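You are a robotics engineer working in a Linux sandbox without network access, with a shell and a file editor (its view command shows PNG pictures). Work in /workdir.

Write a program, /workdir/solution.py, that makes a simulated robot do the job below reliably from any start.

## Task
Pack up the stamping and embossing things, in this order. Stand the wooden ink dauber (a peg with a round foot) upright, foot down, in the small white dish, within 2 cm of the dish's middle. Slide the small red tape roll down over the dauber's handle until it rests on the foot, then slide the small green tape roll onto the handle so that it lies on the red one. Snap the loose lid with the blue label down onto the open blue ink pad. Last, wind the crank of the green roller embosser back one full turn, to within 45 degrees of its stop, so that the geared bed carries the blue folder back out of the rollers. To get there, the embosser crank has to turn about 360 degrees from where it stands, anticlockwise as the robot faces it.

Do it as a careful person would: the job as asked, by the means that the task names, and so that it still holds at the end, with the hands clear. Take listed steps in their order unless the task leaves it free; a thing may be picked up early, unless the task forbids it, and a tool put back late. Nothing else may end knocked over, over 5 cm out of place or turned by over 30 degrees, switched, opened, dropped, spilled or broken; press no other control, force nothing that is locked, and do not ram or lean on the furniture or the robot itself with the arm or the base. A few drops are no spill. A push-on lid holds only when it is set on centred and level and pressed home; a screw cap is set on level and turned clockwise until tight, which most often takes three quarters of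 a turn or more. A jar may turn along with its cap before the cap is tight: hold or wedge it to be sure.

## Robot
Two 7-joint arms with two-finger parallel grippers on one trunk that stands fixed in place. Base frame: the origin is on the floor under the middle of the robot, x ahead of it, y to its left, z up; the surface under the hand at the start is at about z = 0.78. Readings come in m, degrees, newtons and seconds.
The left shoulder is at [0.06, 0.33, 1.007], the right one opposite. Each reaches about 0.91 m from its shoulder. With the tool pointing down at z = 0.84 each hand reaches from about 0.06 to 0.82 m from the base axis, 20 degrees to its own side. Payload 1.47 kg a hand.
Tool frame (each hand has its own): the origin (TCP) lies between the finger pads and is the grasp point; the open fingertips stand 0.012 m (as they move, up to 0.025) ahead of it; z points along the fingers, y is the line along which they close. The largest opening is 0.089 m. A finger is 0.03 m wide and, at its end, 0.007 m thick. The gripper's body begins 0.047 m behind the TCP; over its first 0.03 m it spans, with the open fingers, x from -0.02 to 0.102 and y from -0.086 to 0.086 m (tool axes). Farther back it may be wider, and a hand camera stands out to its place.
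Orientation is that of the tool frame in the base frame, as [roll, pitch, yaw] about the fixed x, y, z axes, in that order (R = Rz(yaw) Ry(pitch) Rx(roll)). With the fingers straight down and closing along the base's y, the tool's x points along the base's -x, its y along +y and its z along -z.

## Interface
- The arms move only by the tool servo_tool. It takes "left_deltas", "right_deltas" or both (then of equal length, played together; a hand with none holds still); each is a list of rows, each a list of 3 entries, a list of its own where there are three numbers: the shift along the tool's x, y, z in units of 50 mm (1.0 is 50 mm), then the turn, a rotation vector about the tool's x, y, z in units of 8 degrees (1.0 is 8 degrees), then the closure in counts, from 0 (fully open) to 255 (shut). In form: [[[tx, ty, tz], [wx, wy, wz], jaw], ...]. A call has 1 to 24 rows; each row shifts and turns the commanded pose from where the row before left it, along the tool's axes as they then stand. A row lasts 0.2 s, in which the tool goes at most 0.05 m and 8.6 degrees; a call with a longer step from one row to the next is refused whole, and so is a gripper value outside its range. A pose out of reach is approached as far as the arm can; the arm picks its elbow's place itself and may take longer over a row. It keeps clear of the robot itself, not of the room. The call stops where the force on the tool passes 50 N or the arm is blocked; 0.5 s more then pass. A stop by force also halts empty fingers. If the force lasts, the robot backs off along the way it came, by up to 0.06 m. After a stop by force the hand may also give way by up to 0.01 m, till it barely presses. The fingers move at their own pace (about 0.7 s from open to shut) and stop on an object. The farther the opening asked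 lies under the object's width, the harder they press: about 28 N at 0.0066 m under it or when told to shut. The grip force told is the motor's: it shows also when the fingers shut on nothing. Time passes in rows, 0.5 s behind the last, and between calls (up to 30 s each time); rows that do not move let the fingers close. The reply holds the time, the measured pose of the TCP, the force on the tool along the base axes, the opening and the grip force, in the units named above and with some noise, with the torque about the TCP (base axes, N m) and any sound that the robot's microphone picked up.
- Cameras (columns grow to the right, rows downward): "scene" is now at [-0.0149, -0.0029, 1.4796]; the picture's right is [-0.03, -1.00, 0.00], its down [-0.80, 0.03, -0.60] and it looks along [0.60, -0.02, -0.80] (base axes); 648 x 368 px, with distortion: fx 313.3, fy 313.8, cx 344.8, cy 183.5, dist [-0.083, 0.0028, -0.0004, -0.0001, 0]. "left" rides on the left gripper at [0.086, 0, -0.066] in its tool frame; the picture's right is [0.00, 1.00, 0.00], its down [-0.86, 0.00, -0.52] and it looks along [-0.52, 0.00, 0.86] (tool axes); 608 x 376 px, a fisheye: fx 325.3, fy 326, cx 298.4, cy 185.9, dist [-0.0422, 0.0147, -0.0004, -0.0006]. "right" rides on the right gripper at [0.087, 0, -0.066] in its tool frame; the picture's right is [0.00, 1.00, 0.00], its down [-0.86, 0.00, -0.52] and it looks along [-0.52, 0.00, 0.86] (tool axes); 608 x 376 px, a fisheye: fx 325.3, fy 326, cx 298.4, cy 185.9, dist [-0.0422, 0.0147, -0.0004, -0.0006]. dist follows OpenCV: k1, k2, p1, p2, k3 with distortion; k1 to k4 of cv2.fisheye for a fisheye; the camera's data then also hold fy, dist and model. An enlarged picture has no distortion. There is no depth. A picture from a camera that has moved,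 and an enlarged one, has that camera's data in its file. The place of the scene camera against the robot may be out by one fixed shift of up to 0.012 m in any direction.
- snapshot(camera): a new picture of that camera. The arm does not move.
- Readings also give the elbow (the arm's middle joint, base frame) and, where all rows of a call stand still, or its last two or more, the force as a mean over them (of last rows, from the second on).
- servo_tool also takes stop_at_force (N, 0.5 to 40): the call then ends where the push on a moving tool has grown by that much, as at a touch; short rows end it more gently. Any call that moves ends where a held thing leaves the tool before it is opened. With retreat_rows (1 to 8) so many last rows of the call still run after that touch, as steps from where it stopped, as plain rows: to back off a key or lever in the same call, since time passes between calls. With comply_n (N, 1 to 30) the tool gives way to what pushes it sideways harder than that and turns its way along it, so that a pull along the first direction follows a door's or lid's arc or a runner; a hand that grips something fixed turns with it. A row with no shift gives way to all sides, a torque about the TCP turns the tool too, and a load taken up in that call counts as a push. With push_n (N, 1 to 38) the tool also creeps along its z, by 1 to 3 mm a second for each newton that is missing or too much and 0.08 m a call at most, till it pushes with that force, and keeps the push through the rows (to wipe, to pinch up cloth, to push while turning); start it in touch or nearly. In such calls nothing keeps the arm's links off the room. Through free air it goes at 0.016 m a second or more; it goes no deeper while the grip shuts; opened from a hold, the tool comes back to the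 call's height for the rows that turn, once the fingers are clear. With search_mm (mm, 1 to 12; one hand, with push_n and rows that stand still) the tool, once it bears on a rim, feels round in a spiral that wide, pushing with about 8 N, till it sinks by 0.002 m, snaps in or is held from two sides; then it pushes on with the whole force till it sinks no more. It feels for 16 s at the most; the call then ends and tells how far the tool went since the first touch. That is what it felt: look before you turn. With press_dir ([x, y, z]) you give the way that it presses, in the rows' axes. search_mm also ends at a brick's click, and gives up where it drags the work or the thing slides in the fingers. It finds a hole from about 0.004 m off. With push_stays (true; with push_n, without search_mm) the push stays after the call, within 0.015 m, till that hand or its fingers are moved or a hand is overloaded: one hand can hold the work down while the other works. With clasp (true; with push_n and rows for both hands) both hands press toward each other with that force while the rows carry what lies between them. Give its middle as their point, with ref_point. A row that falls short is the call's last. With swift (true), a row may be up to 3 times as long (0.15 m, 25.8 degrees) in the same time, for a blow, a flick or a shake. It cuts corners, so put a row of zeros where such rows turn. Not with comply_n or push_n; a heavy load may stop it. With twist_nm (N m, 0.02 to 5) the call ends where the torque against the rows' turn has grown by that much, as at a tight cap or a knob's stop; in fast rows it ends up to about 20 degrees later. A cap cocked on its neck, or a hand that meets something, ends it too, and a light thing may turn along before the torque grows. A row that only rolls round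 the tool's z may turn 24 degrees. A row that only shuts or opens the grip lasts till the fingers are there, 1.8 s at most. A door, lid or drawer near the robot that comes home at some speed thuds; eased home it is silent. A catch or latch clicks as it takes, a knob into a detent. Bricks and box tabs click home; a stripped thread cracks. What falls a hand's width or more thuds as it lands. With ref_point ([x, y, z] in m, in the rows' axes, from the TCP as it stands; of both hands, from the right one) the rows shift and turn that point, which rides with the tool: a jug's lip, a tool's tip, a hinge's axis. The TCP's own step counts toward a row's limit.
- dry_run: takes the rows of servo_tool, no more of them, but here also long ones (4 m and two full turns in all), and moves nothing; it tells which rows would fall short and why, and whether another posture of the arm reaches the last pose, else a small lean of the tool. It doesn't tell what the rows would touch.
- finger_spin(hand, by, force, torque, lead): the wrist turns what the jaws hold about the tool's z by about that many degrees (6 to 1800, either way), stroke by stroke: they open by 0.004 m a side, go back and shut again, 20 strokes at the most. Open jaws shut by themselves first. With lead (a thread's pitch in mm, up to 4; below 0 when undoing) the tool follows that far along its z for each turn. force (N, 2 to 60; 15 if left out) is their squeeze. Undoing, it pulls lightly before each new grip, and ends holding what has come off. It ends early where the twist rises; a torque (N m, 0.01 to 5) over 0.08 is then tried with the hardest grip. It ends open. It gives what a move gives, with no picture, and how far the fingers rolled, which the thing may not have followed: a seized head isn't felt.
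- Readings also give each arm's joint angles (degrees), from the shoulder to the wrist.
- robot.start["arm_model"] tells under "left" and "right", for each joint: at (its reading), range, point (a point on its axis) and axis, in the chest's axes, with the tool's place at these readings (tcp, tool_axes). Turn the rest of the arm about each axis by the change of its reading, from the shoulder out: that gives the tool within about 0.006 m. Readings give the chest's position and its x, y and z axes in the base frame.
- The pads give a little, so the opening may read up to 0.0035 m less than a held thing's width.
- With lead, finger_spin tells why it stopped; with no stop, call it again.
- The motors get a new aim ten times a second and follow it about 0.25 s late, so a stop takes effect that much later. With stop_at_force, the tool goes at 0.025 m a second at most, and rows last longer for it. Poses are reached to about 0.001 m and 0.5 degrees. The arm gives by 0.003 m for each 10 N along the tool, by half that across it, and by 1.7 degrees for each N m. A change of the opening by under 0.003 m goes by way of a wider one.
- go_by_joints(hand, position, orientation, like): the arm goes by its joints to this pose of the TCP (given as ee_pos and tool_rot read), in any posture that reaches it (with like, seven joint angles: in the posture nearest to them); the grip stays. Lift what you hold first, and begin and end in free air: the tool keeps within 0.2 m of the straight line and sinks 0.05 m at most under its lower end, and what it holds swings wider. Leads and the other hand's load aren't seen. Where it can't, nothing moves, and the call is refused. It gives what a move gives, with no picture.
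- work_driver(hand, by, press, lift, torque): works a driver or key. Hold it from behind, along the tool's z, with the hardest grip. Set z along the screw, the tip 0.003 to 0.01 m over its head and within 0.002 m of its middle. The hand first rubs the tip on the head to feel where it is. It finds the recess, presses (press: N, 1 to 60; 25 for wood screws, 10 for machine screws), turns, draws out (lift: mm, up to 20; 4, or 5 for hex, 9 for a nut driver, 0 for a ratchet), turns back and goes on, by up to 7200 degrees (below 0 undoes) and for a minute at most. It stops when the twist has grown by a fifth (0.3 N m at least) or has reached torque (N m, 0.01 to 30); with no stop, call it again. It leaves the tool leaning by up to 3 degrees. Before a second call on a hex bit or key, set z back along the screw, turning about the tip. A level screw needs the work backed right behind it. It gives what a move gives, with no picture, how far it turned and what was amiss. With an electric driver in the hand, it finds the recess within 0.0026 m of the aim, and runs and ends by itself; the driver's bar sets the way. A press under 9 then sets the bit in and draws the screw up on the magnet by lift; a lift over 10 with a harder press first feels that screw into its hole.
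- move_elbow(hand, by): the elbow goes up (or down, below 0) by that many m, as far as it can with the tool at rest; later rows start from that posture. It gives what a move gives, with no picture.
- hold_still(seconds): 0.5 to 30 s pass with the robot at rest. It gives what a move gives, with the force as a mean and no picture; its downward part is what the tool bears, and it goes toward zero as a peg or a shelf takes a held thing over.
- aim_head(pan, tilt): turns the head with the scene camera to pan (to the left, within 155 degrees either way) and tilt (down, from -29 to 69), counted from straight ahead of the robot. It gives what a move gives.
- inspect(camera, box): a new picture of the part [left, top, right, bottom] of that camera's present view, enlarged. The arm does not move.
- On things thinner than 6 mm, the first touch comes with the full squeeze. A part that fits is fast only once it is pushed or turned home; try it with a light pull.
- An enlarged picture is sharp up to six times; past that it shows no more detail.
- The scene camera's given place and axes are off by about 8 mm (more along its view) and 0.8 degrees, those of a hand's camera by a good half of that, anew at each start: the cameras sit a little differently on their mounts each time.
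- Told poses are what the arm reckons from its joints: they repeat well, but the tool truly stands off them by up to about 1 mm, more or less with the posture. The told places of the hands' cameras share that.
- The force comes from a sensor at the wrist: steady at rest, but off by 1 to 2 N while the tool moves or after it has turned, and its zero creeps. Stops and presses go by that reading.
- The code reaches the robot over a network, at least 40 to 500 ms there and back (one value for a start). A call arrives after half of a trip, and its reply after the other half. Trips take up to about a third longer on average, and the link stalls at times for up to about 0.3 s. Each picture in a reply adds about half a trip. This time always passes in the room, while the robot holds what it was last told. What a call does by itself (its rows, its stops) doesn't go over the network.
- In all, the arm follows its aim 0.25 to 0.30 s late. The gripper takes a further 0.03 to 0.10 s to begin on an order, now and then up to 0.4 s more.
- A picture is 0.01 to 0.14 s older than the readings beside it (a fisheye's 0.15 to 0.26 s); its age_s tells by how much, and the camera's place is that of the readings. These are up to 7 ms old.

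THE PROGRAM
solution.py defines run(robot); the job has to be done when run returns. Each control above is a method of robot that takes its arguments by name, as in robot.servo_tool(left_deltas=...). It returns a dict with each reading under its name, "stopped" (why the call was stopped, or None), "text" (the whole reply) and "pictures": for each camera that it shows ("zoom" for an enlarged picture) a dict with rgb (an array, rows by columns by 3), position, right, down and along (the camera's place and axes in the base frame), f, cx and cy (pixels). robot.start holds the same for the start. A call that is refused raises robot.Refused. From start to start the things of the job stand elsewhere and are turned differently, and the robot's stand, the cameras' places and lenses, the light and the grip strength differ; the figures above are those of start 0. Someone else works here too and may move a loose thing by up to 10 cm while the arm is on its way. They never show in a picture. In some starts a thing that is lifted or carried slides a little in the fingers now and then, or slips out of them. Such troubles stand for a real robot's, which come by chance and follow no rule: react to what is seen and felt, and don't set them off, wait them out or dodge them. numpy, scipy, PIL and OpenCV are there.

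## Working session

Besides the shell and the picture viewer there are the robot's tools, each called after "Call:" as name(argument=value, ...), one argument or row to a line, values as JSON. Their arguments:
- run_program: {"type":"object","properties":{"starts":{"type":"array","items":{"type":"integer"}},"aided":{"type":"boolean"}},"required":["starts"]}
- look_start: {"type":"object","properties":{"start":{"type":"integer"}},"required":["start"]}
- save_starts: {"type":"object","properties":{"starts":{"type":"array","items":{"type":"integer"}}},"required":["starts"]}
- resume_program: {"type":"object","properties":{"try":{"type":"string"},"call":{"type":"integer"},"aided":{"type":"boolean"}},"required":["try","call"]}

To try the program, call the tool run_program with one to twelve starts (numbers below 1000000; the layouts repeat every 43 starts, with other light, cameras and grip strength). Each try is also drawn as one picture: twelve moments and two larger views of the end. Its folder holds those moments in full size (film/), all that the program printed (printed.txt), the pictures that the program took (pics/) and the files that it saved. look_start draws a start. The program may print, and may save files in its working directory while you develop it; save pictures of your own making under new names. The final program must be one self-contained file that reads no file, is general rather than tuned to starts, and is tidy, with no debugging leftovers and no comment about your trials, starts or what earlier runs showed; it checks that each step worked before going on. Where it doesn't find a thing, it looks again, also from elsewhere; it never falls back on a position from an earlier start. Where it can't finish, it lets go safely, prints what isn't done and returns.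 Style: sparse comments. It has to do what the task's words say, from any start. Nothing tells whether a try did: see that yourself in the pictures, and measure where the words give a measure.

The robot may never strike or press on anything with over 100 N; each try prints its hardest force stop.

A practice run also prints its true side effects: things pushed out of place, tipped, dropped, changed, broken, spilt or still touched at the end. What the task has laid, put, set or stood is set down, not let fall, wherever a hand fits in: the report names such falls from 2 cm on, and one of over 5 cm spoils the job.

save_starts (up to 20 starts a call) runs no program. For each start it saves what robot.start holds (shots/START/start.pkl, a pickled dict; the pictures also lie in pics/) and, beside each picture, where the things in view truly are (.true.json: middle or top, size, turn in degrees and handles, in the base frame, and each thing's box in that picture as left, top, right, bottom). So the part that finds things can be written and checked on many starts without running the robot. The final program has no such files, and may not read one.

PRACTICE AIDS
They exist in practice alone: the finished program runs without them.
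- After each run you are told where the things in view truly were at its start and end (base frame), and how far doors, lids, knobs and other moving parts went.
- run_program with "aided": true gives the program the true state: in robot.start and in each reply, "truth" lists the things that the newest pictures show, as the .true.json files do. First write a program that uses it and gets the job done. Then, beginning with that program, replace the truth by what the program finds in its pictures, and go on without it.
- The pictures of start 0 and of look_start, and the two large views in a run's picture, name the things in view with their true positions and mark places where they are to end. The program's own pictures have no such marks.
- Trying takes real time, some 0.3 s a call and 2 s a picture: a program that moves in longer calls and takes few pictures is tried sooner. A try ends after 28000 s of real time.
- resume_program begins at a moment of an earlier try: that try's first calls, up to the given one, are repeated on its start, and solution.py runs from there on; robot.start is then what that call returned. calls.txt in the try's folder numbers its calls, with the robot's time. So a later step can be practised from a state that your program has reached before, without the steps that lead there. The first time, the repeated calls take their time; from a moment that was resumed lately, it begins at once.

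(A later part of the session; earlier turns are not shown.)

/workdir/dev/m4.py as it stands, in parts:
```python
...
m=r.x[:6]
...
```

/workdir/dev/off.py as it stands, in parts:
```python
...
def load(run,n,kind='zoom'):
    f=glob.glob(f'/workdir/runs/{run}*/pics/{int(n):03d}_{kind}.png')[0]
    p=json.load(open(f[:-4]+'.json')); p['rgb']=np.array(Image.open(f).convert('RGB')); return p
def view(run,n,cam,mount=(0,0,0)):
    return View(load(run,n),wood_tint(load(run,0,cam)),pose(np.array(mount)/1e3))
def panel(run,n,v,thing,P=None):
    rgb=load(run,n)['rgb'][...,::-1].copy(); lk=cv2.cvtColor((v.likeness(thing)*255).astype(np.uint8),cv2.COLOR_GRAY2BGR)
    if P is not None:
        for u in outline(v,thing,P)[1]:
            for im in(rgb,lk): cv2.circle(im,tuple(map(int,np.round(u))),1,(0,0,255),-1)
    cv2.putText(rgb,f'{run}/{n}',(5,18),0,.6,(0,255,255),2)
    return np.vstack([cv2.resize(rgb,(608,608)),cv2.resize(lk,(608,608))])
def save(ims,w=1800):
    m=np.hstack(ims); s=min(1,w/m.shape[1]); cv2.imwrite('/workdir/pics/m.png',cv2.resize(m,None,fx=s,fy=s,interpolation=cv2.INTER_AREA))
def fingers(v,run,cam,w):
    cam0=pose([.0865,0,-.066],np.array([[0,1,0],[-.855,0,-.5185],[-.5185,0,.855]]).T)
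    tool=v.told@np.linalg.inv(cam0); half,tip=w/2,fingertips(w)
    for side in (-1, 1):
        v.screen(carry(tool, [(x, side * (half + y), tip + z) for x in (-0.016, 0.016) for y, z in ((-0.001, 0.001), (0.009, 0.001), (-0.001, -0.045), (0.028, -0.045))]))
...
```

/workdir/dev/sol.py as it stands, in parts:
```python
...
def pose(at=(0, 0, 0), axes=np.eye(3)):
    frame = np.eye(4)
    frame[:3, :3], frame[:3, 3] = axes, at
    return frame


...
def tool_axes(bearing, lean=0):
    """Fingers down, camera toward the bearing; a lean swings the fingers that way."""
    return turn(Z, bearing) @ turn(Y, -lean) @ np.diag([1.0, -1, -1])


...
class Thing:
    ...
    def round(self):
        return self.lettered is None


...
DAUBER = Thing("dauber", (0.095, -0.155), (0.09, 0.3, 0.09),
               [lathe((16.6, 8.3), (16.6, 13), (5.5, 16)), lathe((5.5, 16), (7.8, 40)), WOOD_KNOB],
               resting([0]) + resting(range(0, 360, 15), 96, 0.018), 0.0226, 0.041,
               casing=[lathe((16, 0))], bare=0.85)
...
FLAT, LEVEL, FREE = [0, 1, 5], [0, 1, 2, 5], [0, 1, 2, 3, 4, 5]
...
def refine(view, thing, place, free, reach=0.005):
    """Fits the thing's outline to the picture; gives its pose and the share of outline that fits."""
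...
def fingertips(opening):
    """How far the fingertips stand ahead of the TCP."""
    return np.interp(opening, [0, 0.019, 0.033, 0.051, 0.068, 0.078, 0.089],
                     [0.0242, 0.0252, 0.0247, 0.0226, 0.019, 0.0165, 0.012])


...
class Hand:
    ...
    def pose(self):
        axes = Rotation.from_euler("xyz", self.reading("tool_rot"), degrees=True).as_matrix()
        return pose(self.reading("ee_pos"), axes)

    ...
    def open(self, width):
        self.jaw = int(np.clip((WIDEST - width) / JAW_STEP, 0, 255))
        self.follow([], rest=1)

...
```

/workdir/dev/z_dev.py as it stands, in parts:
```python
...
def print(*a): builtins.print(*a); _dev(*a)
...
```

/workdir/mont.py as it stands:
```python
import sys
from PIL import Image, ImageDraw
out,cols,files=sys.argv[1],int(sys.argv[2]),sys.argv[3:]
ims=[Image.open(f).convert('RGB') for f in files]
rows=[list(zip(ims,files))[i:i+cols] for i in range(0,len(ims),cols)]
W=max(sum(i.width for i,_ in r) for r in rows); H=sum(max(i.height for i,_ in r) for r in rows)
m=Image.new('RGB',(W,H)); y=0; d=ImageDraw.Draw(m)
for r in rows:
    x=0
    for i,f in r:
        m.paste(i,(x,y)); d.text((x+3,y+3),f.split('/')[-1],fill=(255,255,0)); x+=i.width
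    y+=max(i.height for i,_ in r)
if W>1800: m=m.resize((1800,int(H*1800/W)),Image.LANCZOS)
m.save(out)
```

Call:
run_program(
  starts=[75,77,56,50],
)

```text
start 75: the program ran to its end; ended at 260 s after 172 calls; force stops 1, the hardest at 50 N; side effects: none; picture: runs/016_start75/film.png
truly, at the start (base frame, m): ink dauber middle [0.45, -0.18, 0.816], turned -90.0 degrees; bead dish top [0.49, -0.03, 0.784], turned -90.0 degrees; washi tape roll middle [0.32, -0.07, 0.79], turned -90.0 degrees; washi tape roll middle [0.32, -0.23, 0.79], turned -90.0 degrees; ink pad middle [0.37, 0.1, 0.787], turned -90.0 degrees; embosser crank middle [0.833, 0.18, 0.835], turned to 360.2 degrees (shut 0.0, open 1080.0); filming light switch middle [0.45, 0.131, 1.257], slid to -0.0 (shut 0.0, open 0.01); ink pad lid middle [0.37, 0.23, 0.785], turned -90.0 degrees; card offcut middle [0.525, 0.194, 0.784], turned -95.0 degrees; scrap tray middle [0.525, 0.23, 0.792], turned -90.0 degrees; card offcut middle [0.525, 0.218, 0.784], turned -91.0 degrees; card offcut middle [0.525, 0.242, 0.784], turned -87.0 degrees; card offcut middle [0.525, 0.266, 0.784], turned -83.0 degrees; sorting dish middle [0.49, -0.03, 0.794], turned -90.0 degrees
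truly, at the end (base frame, m): ink dauber middle [0.49, -0.029, 0.82], turned -66.0 degrees; bead dish top [0.49, -0.03, 0.784], turned -90.0 degrees; washi tape roll middle [0.49, -0.029, 0.808], turned -55.0 degrees; washi tape roll middle [0.49, -0.03, 0.828], turned -81.0 degrees; ink pad middle [0.37, 0.1, 0.787], turned -90.0 degrees; embosser crank middle [0.833, 0.194, 0.837], turned to 19.3 degrees (shut 0.0, open 1080.0); ink pad lid middle [0.37, 0.1, 0.793], turned -90.0 degrees; card offcut middle [0.525, 0.266, 0.784], turned -83.0 degrees; card offcut middle [0.525, 0.242, 0.784], turned -87.0 degrees; scrap tray middle [0.525, 0.23, 0.792], turned -90.0 degrees; card offcut middle [0.525, 0.218, 0.784], turned -91.0 degrees; card offcut middle [0.525, 0.194, 0.784], turned -95.0 degrees; card panel middle [0.61, 0.31, 0.78], turned -93.0 degrees; sorting dish middle [0.49, -0.03, 0.794], turned -90.0 degrees; wax pick middle [0.587, -0.387, 0.79], turned 99.0 degrees; card insert middle [0.67, 0.435, 0.78], turned -90.0 degrees
truly, parts that move: embosser crank turns from 0 (shut) to 1080 (open) degrees: 360.2 at the start, 19.3 to 360.2 on the way, 19.3 at the end; filming light switch slides from 0 (shut) to 10 (open) mm: -0 at the start, -0 to -0 on the way, -0 at the end; card front turns from 0 (shut) to 172 (open) degrees: -0 at the start, -0 to -0 on the way, -0 at the end; ribbon bow turns from -9 (shut) to 60 (open) degrees: -4.5 at the start, -4.5 to -4.5 on the way, -4.5 at the end; ribbon bow turns from -4 (shut) to 60 (open) degrees: 0 at the start, 0 to 0 on the way, 0 at the end; embossing folder turns from 0 (shut) to 115 (open) degrees: -0 at the start, -0 to -0 on the way, -0 at the end; embosser bed slides from 0 (shut) to 194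 (open) mm: 64.7 at the start, 3.5 to 64.7 on the way, 3.5 at the end; punch lever turns from 0 (shut) to 16 (open) degrees: -0 at the start, -0 to -0 on the way, -0 at the end
Setback: the dauber does not line up with the dish.
Setback: stopped in row 10 (left hand): the force on the tool changed by as much as was asked; the commanded pose now lies on the row's line, as far along as the tool got.
Setback: stopped in row 3 (left hand): the force on the tool passed its limit at 50 N (the readings are from after the stop); the commanded pose is now the measured one.
All steps are done.

start 77: the program ran to its end; ended at 246 s after 161 calls; force stops 0; side effects: none; picture: runs/016_start77/film.png
truly, at the start (base frame, m): ink dauber middle [0.55, -0.28, 0.816], turned -90.0 degrees; bead dish top [0.59, -0.13, 0.784], turned -90.0 degrees; washi tape roll middle [0.42, -0.17, 0.79], turned -90.0 degrees; washi tape roll middle [0.42, -0.33, 0.79], turned -90.0 degrees; ink pad middle [0.47, 0.0, 0.787], turned -90.0 degrees; embosser crank middle [0.933, 0.08, 0.835], turned to 360.2 degrees (shut 0.0, open 1080.0); filming light switch middle [0.55, 0.031, 1.257], slid to -0.0 (shut 0.0, open 0.01); ink pad lid middle [0.47, 0.13, 0.785], turned -90.0 degrees; card offcut middle [0.625, 0.094, 0.784], turned -95.0 degrees; scrap tray middle [0.625, 0.13, 0.792], turned -90.0 degrees; card offcut middle [0.625, 0.118, 0.784], turned -91.0 degrees; card offcut middle [0.625, 0.142, 0.784], turned -87.0 degrees; card offcut middle [0.625, 0.166, 0.784], turned -83.0 degrees; sorting dish middle [0.59, -0.13, 0.794], turned -90.0 degrees
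truly, at the end (base frame, m): ink dauber middle [0.588, -0.13, 0.82], turned -78.0 degrees; bead dish top [0.59, -0.13, 0.784], turned -90.0 degrees; washi tape roll middle [0.588, -0.13, 0.808], turned -108.0 degrees; washi tape roll middle [0.588, -0.13, 0.828], turned -69.0 degrees; ink pad middle [0.472, 0.0, 0.787], turned -90.0 degrees; embosser crank middle [0.933, 0.09, 0.836], turned to 14.6 degrees (shut 0.0, open 1080.0); ink pad lid middle [0.472, 0.0, 0.793], turned -90.0 degrees; card offcut middle [0.625, 0.166, 0.784], turned -83.0 degrees; card offcut middle [0.625, 0.142, 0.784], turned -87.0 degrees; scrap tray middle [0.625, 0.13, 0.792], turned -90.0 degrees; card offcut middle [0.625, 0.118, 0.784], turned -91.0 degrees; card offcut middle [0.625, 0.094, 0.784], turned -95.0 degrees; card panel middle [0.71, 0.21, 0.78], turned -93.0 degrees; wax pick middle [0.687, -0.487, 0.79], turned 99.0 degrees; card insert middle [0.77, 0.335, 0.78], turned -90.0 degrees
truly, parts that move: embosser crank turns from 0 (shut) to 1080 (open) degrees: 360.2 at the start, 14.6 to 362.3 on the way, 14.6 at the end; filming light switch slides from 0 (shut) to 10 (open) mm: -0 at the start, -0 to -0 on the way, -0 at the end; ribbon bow turns from -9 (shut) to 60 (open) degrees: -4.5 at the start, -4.5 to -4.5 on the way, -4.5 at the end; ribbon bow turns from -4 (shut) to 60 (open) degrees: 0 at the start, 0 to 0 on the way, 0 at the end; card front turns from 0 (shut) to 172 (open) degrees: -0 at the start, -0 to -0 on the way, -0 at the end; embossing folder turns from 0 (shut) to 115 (open) degrees: -0 at the start, -0 to -0 on the way, -0 at the end; embosser bed slides from 0 (shut) to 194 (open) mm: 64.7 at the start, 2.6 to 65.1 on the way, 2.6 at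 the end; punch lever turns from 0 (shut) to 16 (open) degrees: -0 at the start, -0 to -0 on the way, -0 at the end
Setback: stopped in row 9 (left hand): the force on the tool changed by as much as was asked; the commanded pose now lies on the row's line, as far along as the tool got.
Setback: stopped in row 10 (left hand): the force on the tool changed by as much as was asked; the commanded pose now lies on the row's line, as far along as the tool got.
Setback: stopped in row 12 (left hand): the force on the tool changed by as much as was asked; the commanded pose now lies on the row's line, as far along as the tool got.
All steps are done.

start 56: the program ran to its end; ended at 226 s after 140 calls; force stops 0; side effects: none; picture: runs/016_start56/film.png
truly, at the start (base frame, m): ink dauber middle [0.5, -0.08, 0.816], turned -90.0 degrees; bead dish top [0.54, 0.07, 0.784], turned -90.0 degrees; washi tape roll middle [0.37, 0.03, 0.79], turned -90.0 degrees; washi tape roll middle [0.37, -0.13, 0.79], turned -90.0 degrees; ink pad middle [0.42, 0.2, 0.787], turned -90.0 degrees; embosser crank middle [0.883, 0.28, 0.835], turned to 360.2 degrees (shut 0.0, open 1080.0); filming light switch middle [0.5, 0.231, 1.257], slid to -0.0 (shut 0.0, open 0.01); ink pad lid middle [0.42, 0.33, 0.785], turned -90.0 degrees; card offcut middle [0.575, 0.294, 0.784], turned -95.0 degrees; scrap tray middle [0.575, 0.33, 0.792], turned -90.0 degrees; card offcut middle [0.575, 0.318, 0.784], turned -91.0 degrees; card offcut middle [0.575, 0.342, 0.784], turned -87.0 degrees; card offcut middle [0.575, 0.366, 0.784], turned -83.0 degrees; sorting dish middle [0.54, 0.07, 0.794], turned -90.0 degrees
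truly, at the end (base frame, m): ink dauber middle [0.541, 0.07, 0.82], turned -61.0 degrees; bead dish top [0.54, 0.069, 0.784], turned -90.0 degrees; washi tape roll middle [0.541, 0.07, 0.808], turned -114.0 degrees; washi tape roll middle [0.541, 0.068, 0.828], turned -67.0 degrees; ink pad middle [0.421, 0.2, 0.787], turned -90.0 degrees; embosser crank middle [0.883, 0.293, 0.837], turned to 18.5 degrees (shut 0.0, open 1080.0); ink pad lid middle [0.421, 0.2, 0.793], turned -90.0 degrees; scrap tray middle [0.575, 0.33, 0.792], turned -90.0 degrees; card offcut middle [0.575, 0.318, 0.784], turned -91.0 degrees; card offcut middle [0.575, 0.294, 0.784], turned -95.0 degrees; card offcut middle [0.575, 0.342, 0.784], turned -87.0 degrees; card offcut middle [0.575, 0.366, 0.784], turned -83.0 degrees; sorting dish middle [0.54, 0.069, 0.794], turned -90.0 degrees; card panel middle [0.66, 0.41, 0.78], turned -93.0 degrees; card panel middle [0.76, 0.41, 0.78], turned -86.0 degrees; filming light switch middle [0.5, 0.231, 1.257], slid to -0.0 (shut 0.0, open 0.01)
truly, parts that move: embosser crank turns from 0 (shut) to 1080 (open) degrees: 360.2 at the start, 18.5 to 362.1 on the way, 18.5 at the end; filming light switch slides from 0 (shut) to 10 (open) mm: -0 at the start, -0 to -0 on the way, -0 at the end; ribbon bow turns from -9 (shut) to 60 (open) degrees: -4.5 at the start, -4.5 to -4.5 on the way, -4.5 at the end; ribbon bow turns from -4 (shut) to 60 (open) degrees: 0 at the start, 0 to 0 on the way, 0 at the end; card front turns from 0 (shut) to 172 (open) degrees: -0 at the start, -0 to -0 on the way, -0 at the end; embossing folder turns from 0 (shut) to 115 (open) degrees: -0 at the start, -0 to -0 on the way, -0 at the end; embosser bed slides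 from 0 (shut) to 194 (open) mm: 64.7 at the start, 3.3 to 65 on the way, 3.3 at the end; punch lever turns from 0 (shut) to 16 (open) degrees: -0 at the start, -0 to -0 on the way, -0 at the end
All steps are done.

start 50: the program ran to its end; ended at 134 s after 83 calls; force stops 0; side effects: dauber tipped; picture: runs/016_start50/film.png
truly, at the start (base frame, m): ink dauber middle [0.55, -0.08, 0.816], turned -90.0 degrees; bead dish top [0.59, 0.07, 0.784], turned -90.0 degrees; washi tape roll middle [0.42, 0.03, 0.79], turned -90.0 degrees; washi tape roll middle [0.42, -0.13, 0.79], turned -90.0 degrees; ink pad middle [0.47, 0.2, 0.787], turned -90.0 degrees; embosser crank middle [0.933, 0.28, 0.835], turned to 360.2 degrees (shut 0.0, open 1080.0); filming light switch middle [0.55, 0.231, 1.257], slid to -0.0 (shut 0.0, open 0.01); ink pad lid middle [0.47, 0.33, 0.785], turned -90.0 degrees; card offcut middle [0.625, 0.294, 0.784], turned -95.0 degrees; sorting dish middle [0.59, 0.07, 0.794], turned -90.0 degrees; card offcut middle [0.625, 0.318, 0.784], turned -91.0 degrees; scrap tray middle [0.625, 0.33, 0.792], turned -90.0 degrees; card offcut middle [0.625, 0.342, 0.784], turned -87.0 degrees; card offcut middle [0.625, 0.366, 0.784], turned -83.0 degrees
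truly, at the end (base frame, m): ink dauber middle [0.497, -0.016, 0.794], turned -145.0 degrees; bead dish top [0.59, 0.07, 0.784], turned -90.0 degrees; washi tape roll middle [0.366, -0.002, 0.79], turned -90.0 degrees; washi tape roll middle [0.42, -0.13, 0.79], turned -90.0 degrees; ink pad middle [0.47, 0.2, 0.787], turned -90.0 degrees; embosser crank middle [0.933, 0.28, 0.835], turned to 360.2 degrees (shut 0.0, open 1080.0); sorting dish middle [0.59, 0.07, 0.794], turned -90.0 degrees; ink pad lid middle [0.47, 0.33, 0.785], turned -90.0 degrees; wax pick middle [0.687, -0.287, 0.79], turned 99.0 degrees; card offcut middle [0.625, 0.294, 0.784], turned -95.0 degrees; card strip middle [0.865, 0.06, 0.78], turned -84.0 degrees; ribbon bow middle [0.784, -0.302, 0.789], turned to -4.5 degrees (shut -9.0, open 60.0); card strip middle [0.865, 0.105, 0.78], turned -89.0 degrees; card offcut middle [0.625, 0.318, 0.784], turned -91.0 degrees; scrap tray middle [0.625, 0.33, 0.792], turned -90.0 degrees; ribbon bow middle [0.788, -0.333, 0.792], turned to 0.0 degrees (shut -4.0, open 60.0)
truly, parts that move: embosser crank turns from 0 (shut) to 1080 (open) degrees: 360.2 at the start, 360.2 to 360.2 on the way, 360.2 at the end; filming light switch slides from 0 (shut) to 10 (open) mm: -0 at the start, -0 to -0 on the way, -0 at the end; ribbon bow turns from -9 (shut) to 60 (open) degrees: -4.5 at the start, -4.5 to -4.5 on the way, -4.5 at the end; ribbon bow turns from -4 (shut) to 60 (open) degrees: 0 at the start, 0 to 0 on the way, 0 at the end; card front turns from 0 (shut) to 172 (open) degrees: -0 at the start, -0 to -0 on the way, -0 at the end
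Setback: stopped in row 9 (right hand): the held thing left the tool; the commanded pose is now the measured one.
Setback: the dauber is not where it was.
Setback: the dauber is not upright.
Setback: the dauber is not upright.
Setback: the dauber is not upright.
Setback: the dauber is not upright.
Setback: the dauber is not upright.
Not done: the dauber in the dish; the red roll on the dauber; the green roll on the red one; the lid on the ink pad; the crank wound back.
```

```bash
cd /workdir; ls -la --time-style=full-iso runs | tail -4
```

```text
drwxr-xr-x  4 agent agent 4096 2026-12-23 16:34:12.168366837 +0000 016_start50
drwxr-xr-x  4 agent agent 4096 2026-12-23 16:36:58.768359355 +0000 016_start56
drwxr-xr-x  4 agent agent 4096 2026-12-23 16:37:57.340356725 +0000 016_start75
drwxr-xr-x  4 agent agent 4096 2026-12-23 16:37:16.564358556 +0000 016_start77
```

```bash
cd /workdir/runs; sed -n '20,48p' 016_start50/calls.txt | cut -c1-260; echo; sed -n '22,50p' 016_start75/calls.txt | cut -c1-260; echo; tail -36 016_start75/calls.txt | cut -c1-260; ls 016_start50/pics 016_start75/pics
```

```text
20 43.1 s inspect
21 46.1 s servo_tool
22 50.3 s servo_tool
23 50.5 s inspect
24 53.0 s servo_tool
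25 53.2 s inspect
26 56.7 s servo_tool
27 56.9 s inspect
28 60.1 s servo_tool
29 60.3 s inspect
30 63.8 s servo_tool
31 64.0 s inspect
32 65.8 s servo_tool
33 68.5 s servo_tool
34 68.8 s inspect
35 71.3 s servo_tool
36 71.5 s inspect
37 73.4 s servo_tool
38 76.7 s servo_tool
39 77.9 s servo_tool
40 78.1 s inspect
41 79.7 s servo_tool
42 82.1 s servo_tool
43 83.0 s servo_tool
44 84.1 s servo_tool
45 85.4 s servo_tool
46 88.4 s servo_tool
47 88.6 s inspect
48 89.1 s inspect

22 40.6 s servo_tool
23 41.7 s servo_tool
24 41.8 s inspect
25 43.2 s servo_tool
26 46.1 s servo_tool
27 46.2 s inspect
28 46.4 s inspect
29 48.2 s servo_tool
30 48.3 s inspect
31 48.6 s inspect
32 50.6 s servo_tool
33 50.7 s inspect
34 51.0 s inspect
35 53.1 s servo_tool
36 53.2 s inspect
37 53.5 s inspect
38 54.5 s servo_tool
39 57.0 s servo_tool
40 62.5 s servo_tool
41 63.6 s servo_tool
42 65.0 s servo_tool
43 66.1 s servo_tool
44 67.1 s servo_tool
45 69.0 s servo_tool
46 69.1 s inspect
47 70.8 s servo_tool
48 74.0 s servo_tool
49 75.1 s servo_tool
50 75.2 s inspect

137 198.8 s move_elbow
138 202.4 s servo_tool
139 202.5 s inspect
140 204.6 s servo_tool
141 204.7 s inspect
142 206.2 s servo_tool
143 207.8 s servo_tool
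144 211.1 s servo_tool
145 212.3 s servo_tool
146 215.7 s servo_tool
147 219.1 s servo_tool
148 222.1 s servo_tool
149 223.5 s servo_tool
150 225.0 s servo_tool
151 226.2 s servo_tool
152 227.1 s servo_tool
153 228.6 s servo_tool
154 228.6 s inspect
155 229.7 s servo_tool
156 231.2 s servo_tool
157 234.4 s servo_tool
158 235.7 s servo_tool
159 239.1 s servo_tool
160 242.6 s servo_tool
161 246.0 s servo_tool
162 247.5 s servo_tool
163 249.2 s servo_tool
164 250.2 s servo_tool
165 251.1 s servo_tool
166 252.0 s servo_tool
167 253.7 s servo_tool
168 253.7 s inspect
169 254.9 s servo_tool
170 255.9 s servo_tool
171 256.8 s servo_tool
172 260.4 s servo_tool
016_start50/pics:
000_left.json
000_left.png
000_right.json
000_right.png
000_scene.json
000_scene.png
010_zoom.json
010_zoom.png
013_zoom.json
013_zoom.png
015_zoom.json
015_zoom.png
018_zoom.json
018_zoom.png
021_zoom.json
021_zoom.png
023_zoom.json
023_zoom.png
026_zoom.json
026_zoom.png
030_zoom.json
030_zoom.png
032_zoom.json
032_zoom.png
035_zoom.json
035_zoom.png
037_zoom.json
037_zoom.png
040_zoom.json
040_zoom.png
043_zoom.json
043_zoom.png
046_zoom.json
046_zoom.png
051_zoom.json
051_zoom.png
060_zoom.json
060_zoom.png
061_zoom.json
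061_zoom.png
070_zoom.json
070_zoom.png
072_zoom.json
072_zoom.png
078_zoom.json
078_zoom.png
084_zoom.json
084_zoom.png
090_zoom.json
090_zoom.png
096_zoom.json
096_zoom.png

016_start75/pics:
000_left.json
000_left.png
000_right.json
000_right.png
000_scene.json
000_scene.png
010_zoom.json
010_zoom.png
014_zoom.json
014_zoom.png
017_zoom.json
017_zoom.png
019_zoom.json
019_zoom.png
022_zoom.json
022_zoom.png
025_zoom.json
025_zoom.png
030_zoom.json
030_zoom.png
034_zoom.json
034_zoom.png
035_zoom.json
035_zoom.png
038_zoom.json
038_zoom.png
039_zoom.json
039_zoom.png
041_zoom.json
041_zoom.png
042_zoom.json
042_zoom.png
044_zoom.json
044_zoom.png
045_zoom.json
045_zoom.png
057_zoom.json
057_zoom.png
062_zoom.json
062_zoom.png
066_zoom.json
066_zoom.png
067_zoom.json
067_zoom.png
069_zoom.json
069_zoom.png
070_zoom.json
070_zoom.png
073_zoom.json
073_zoom.png
074_zoom.json
074_zoom.png
083_zoom.json
083_zoom.png
084_zoom.json
084_zoom.png
087_zoom.json
087_zoom.png
092_zoom.json
092_zoom.png
096_zoom.json
096_zoom.png
097_zoom.json
097_zoom.png
105_zoom.json
105_zoom.png
109_zoom.json
109_zoom.png
114_zoom.json
114_zoom.png
117_zoom.json
117_zoom.png
118_zoom.json
118_zoom.png
127_zoom.json
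127_zoom.png
133_zoom.json
133_zoom.png
135_zoom.json
135_zoom.png
138_zoom.json
138_zoom.png
140_zoom.json
140_zoom.png
143_zoom.json
143_zoom.png
148_zoom.json
148_zoom.png
151_zoom.json
151_zoom.png
152_zoom.json
152_zoom.png
161_zoom.json
161_zoom.png
167_zoom.json
167_zoom.png
169_zoom.json
169_zoom.png
184_zoom.json
184_zoom.png
200_zoom.json
200_zoom.png
```

View /workdir/runs/016_start50/film.png

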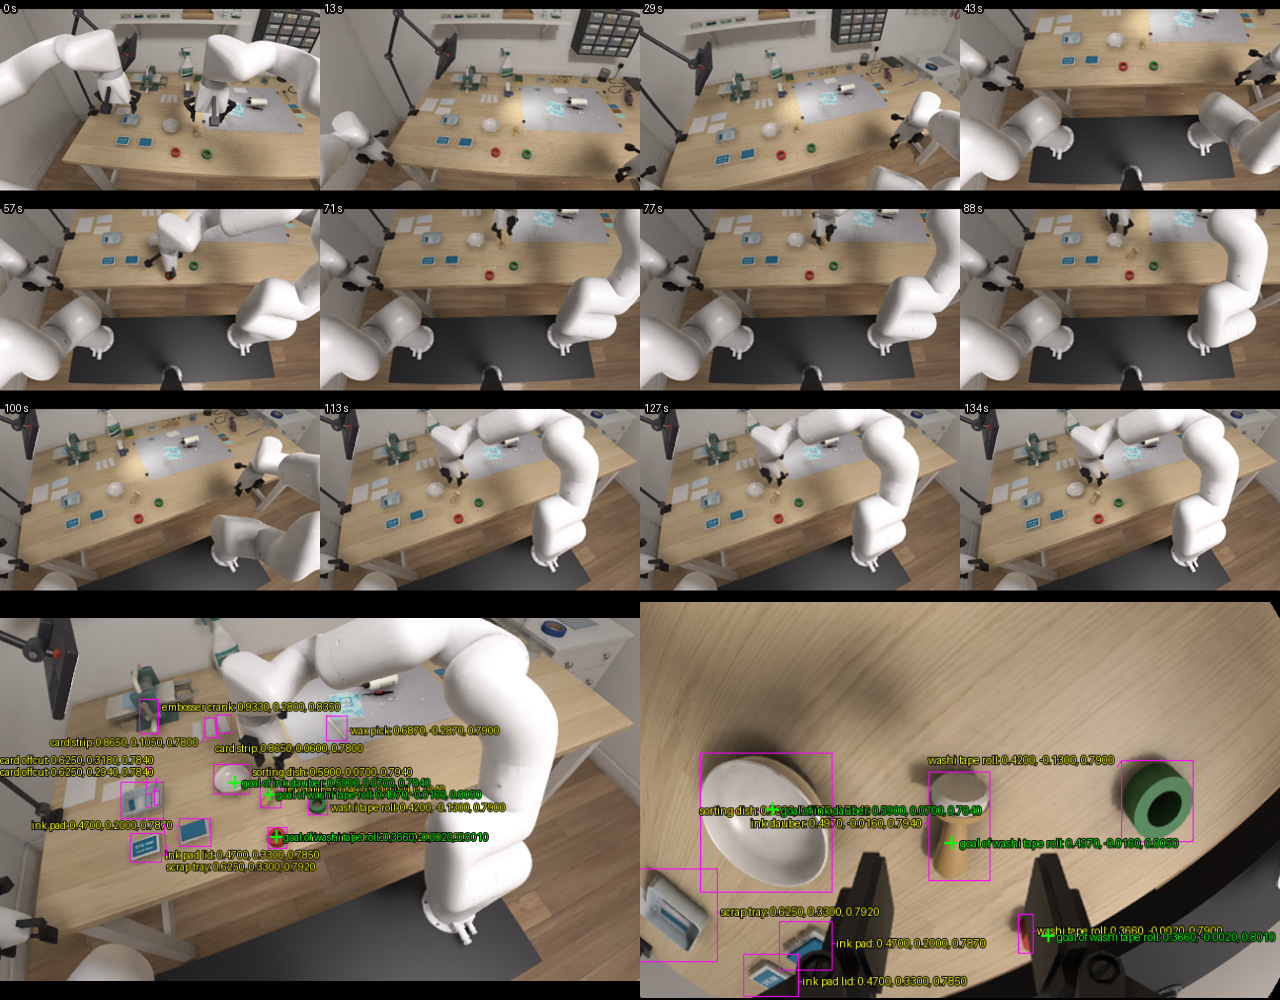

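```bash
cd /workdir; P=runs/016_start75/pics; python3 mont.py pics/m.png 5 $P/030_zoom.png $P/034_zoom.png $P/035_zoom.png $P/038_zoom.png $P/041_zoom.png $P/044_zoom.png $P/057_zoom.png $P/066_zoom.png $P/069_zoom.png $P/073_zoom.png; python3 -c "
from PIL import Image; i=Image.open('pics/m.png'); print(i.size); i.thumbnail((1500,700)); i.save('pics/m.png')"; cat dev/m4.py | head -5; ls dev; cd dev; python3 - <<'E'
import json,numpy as np
from sol import *
for n in (30,34,38,41,44,57,62,66,69,73):
    p=json.load(open(f'/workdir/runs/016_start75/pics/{n:03d}_zoom.json')); print(n,np.round(p['position'],3),np.round(p['along'],2),np.round(p['right'],2))
E
```

```text
(1800, 720)
import sys; sys.path.insert(0,'/workdir/dev')
from tools import *
from vision0 import *
L=pickle.load(open('/workdir/runs/008_start0/log.pkl','rb'))
P=[L[i]['pic'] for i in(1,3,5,7)]; k=608/450
a_vision.py
b_job.py
c1.py
crank0.pkl
e2.py
e3.py
e4.py
k1.py
k2.py
k3.py
k4.py
k5.py
k6.py
k7.py
k8.py
lib0.py
m1.py
m2.py
m3.py
m4.py
mount0.pkl
off.py
sol.py
t1.py
t2.py
t3.py
t9.py
tools.py
vision0.py
y_crank.py
z_dev.py
30 [ 0.529 -0.149  0.912] [-0.48 -0.19 -0.86] [ 0.36 -0.93  0.  ]
34 [0.54  0.011 0.955] [-0.43 -0.3  -0.85] [ 0.58 -0.82 -0.  ]
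38 [ 0.533 -0.008  0.957] [-0.46 -0.23 -0.86] [ 0.54 -0.84 -0.06]
41 [ 0.512 -0.014  0.97 ] [-0.3  -0.18 -0.94] [ 0.53 -0.85 -0.01]
44 [ 0.527 -0.     0.957] [-0.4  -0.31 -0.86] [ 0.68 -0.73 -0.05]
57 [ 0.53  -0.151  0.962] [-0.48 -0.19 -0.86] [ 0.36 -0.93  0.  ]
62 [ 0.534 -0.149  0.911] [-0.48 -0.19 -0.86] [ 0.36 -0.93  0.  ]
66 [ 0.53  -0.003  0.955] [-0.42 -0.3  -0.86] [ 0.57 -0.82  0.  ]
69 [ 0.5   -0.013  0.968] [-0.21 -0.22 -0.95] [ 0.54 -0.84  0.08]
73 [ 0.533 -0.007  0.956] [-0.44 -0.25 -0.86] [ 0.46 -0.89  0.02]
```

View /workdir/pics/m.png

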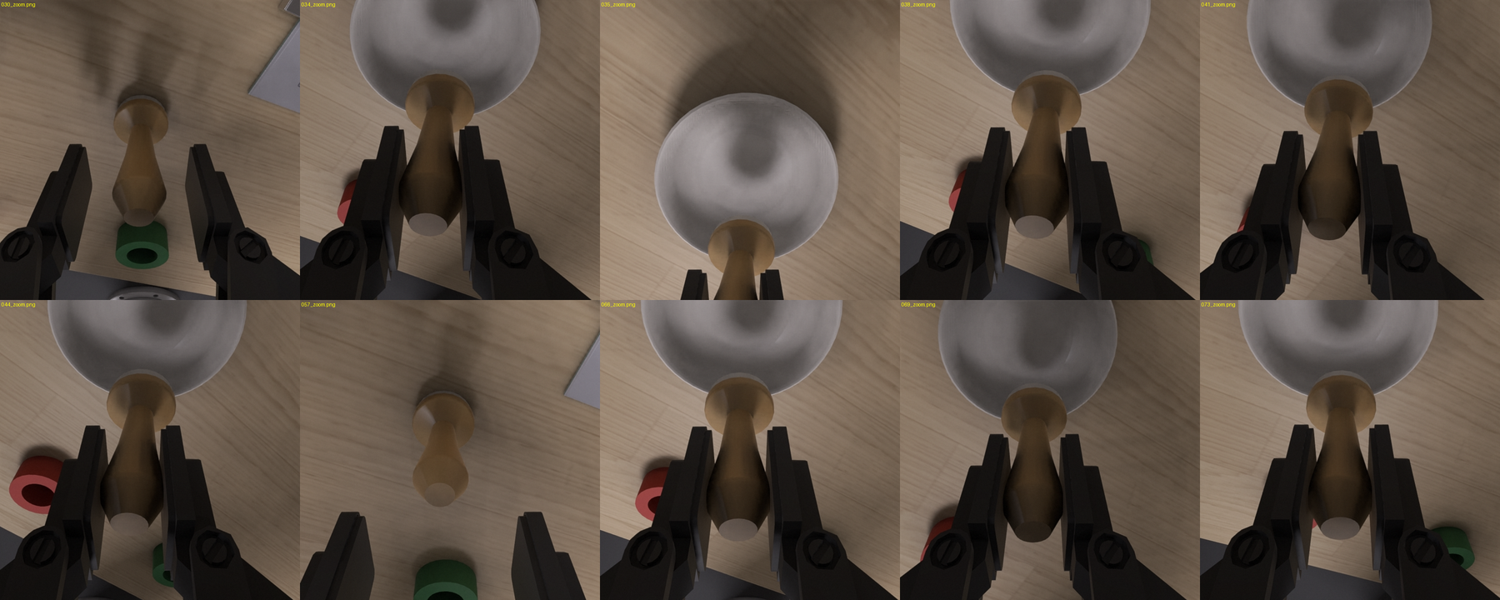

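```bash
cd /workdir/dev; cat > t10.py <<'E'
from off import *
import sol,pickle
def held(run,n,thing,w):
    p=load(run,n); p0=load(run,0,'right')
    v=view(run,n,'right'); fingers(v,run,'right',w)
    cam0=pose([.0865,0,-.066],np.array([[0,1,0],[-.855,0,-.5185],[-.5185,0,.855]]).T)
    tool=v.told@np.linalg.inv(cam0); grip=pose((thing.tips+fingertips(thing.width))*Z,tool_axes(0))
    return v,tool,grip
if __name__=='__main__':
  o=[]
  for run,ns in (('016_start75',(34,38,41,44,66,69,73)),):
    for n in ns:
        v,tool,grip=held(run,n,DAUBER,.0226); r=[]
        for free in ([0,1,2],FREE):
            P,m=refine(v,DAUBER,tool@grip,free,.012); g=np.linalg.inv(tool@grip)@P
            r.append(f'{m:.2f} {g[:3,3]*1e3} {Rotation.from_matrix(g[:3,:3]).as_rotvec(degrees=True)}')
        print(n,' | '.join(r))
        if n in(34,38,41,66): o.append(panel(run,n,v,DAUBER,P))
  save(o,1500)
E
timeout 120 python3 t10.py; cd ..; for s in 77 56; do grep -c . runs/016_start$s/calls.txt; done; ls runs/016_start77 -a
```

```text
34 0.55 [-2.5  0.8  2.7] [-0. -0. -0.] | 0.80 [-2.1 -0.3  8.3] [ 0.1 11.3 -0.8]
38 0.64 [-2.8  0.7  2.3] [0. 0. 0.] | 0.81 [-1.7 -0.3  9.4] [ 0.1 11.9 -2.2]
41 0.56 [-2.3  1.   3. ] [ 0. -0. -0.] | 1.02 [ 0.1 -1.1  7.5] [-3.5  0.9  0.2]
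44 0.61 [-2.6  0.8  2.6] [0. 0. 0.] | 0.83 [-1.4 -0.3  9.8] [-0.5 11.7 -7.2]
66 0.64 [-7.1  3.3 -2.8] [ 0. -0. -0.] | 0.84 [-5.3  3.2  3.8] [-1.4  7.6 -6.5]
69 0.94 [-0.9  3.1  7.7] [-0.  0. -0.] | 1.00 [-0.9  3.9  8.2] [1.1 0.7 5.9]
73 0.95 [-0.8  3.1  7.8] [-0. -0. -0.] | 0.81 [-2.2  3.1 12. ] [-2.8 14.  -5. ]
161
140
.
..
calls.txt
film
film.png
pics
printed.txt
solution.py
```

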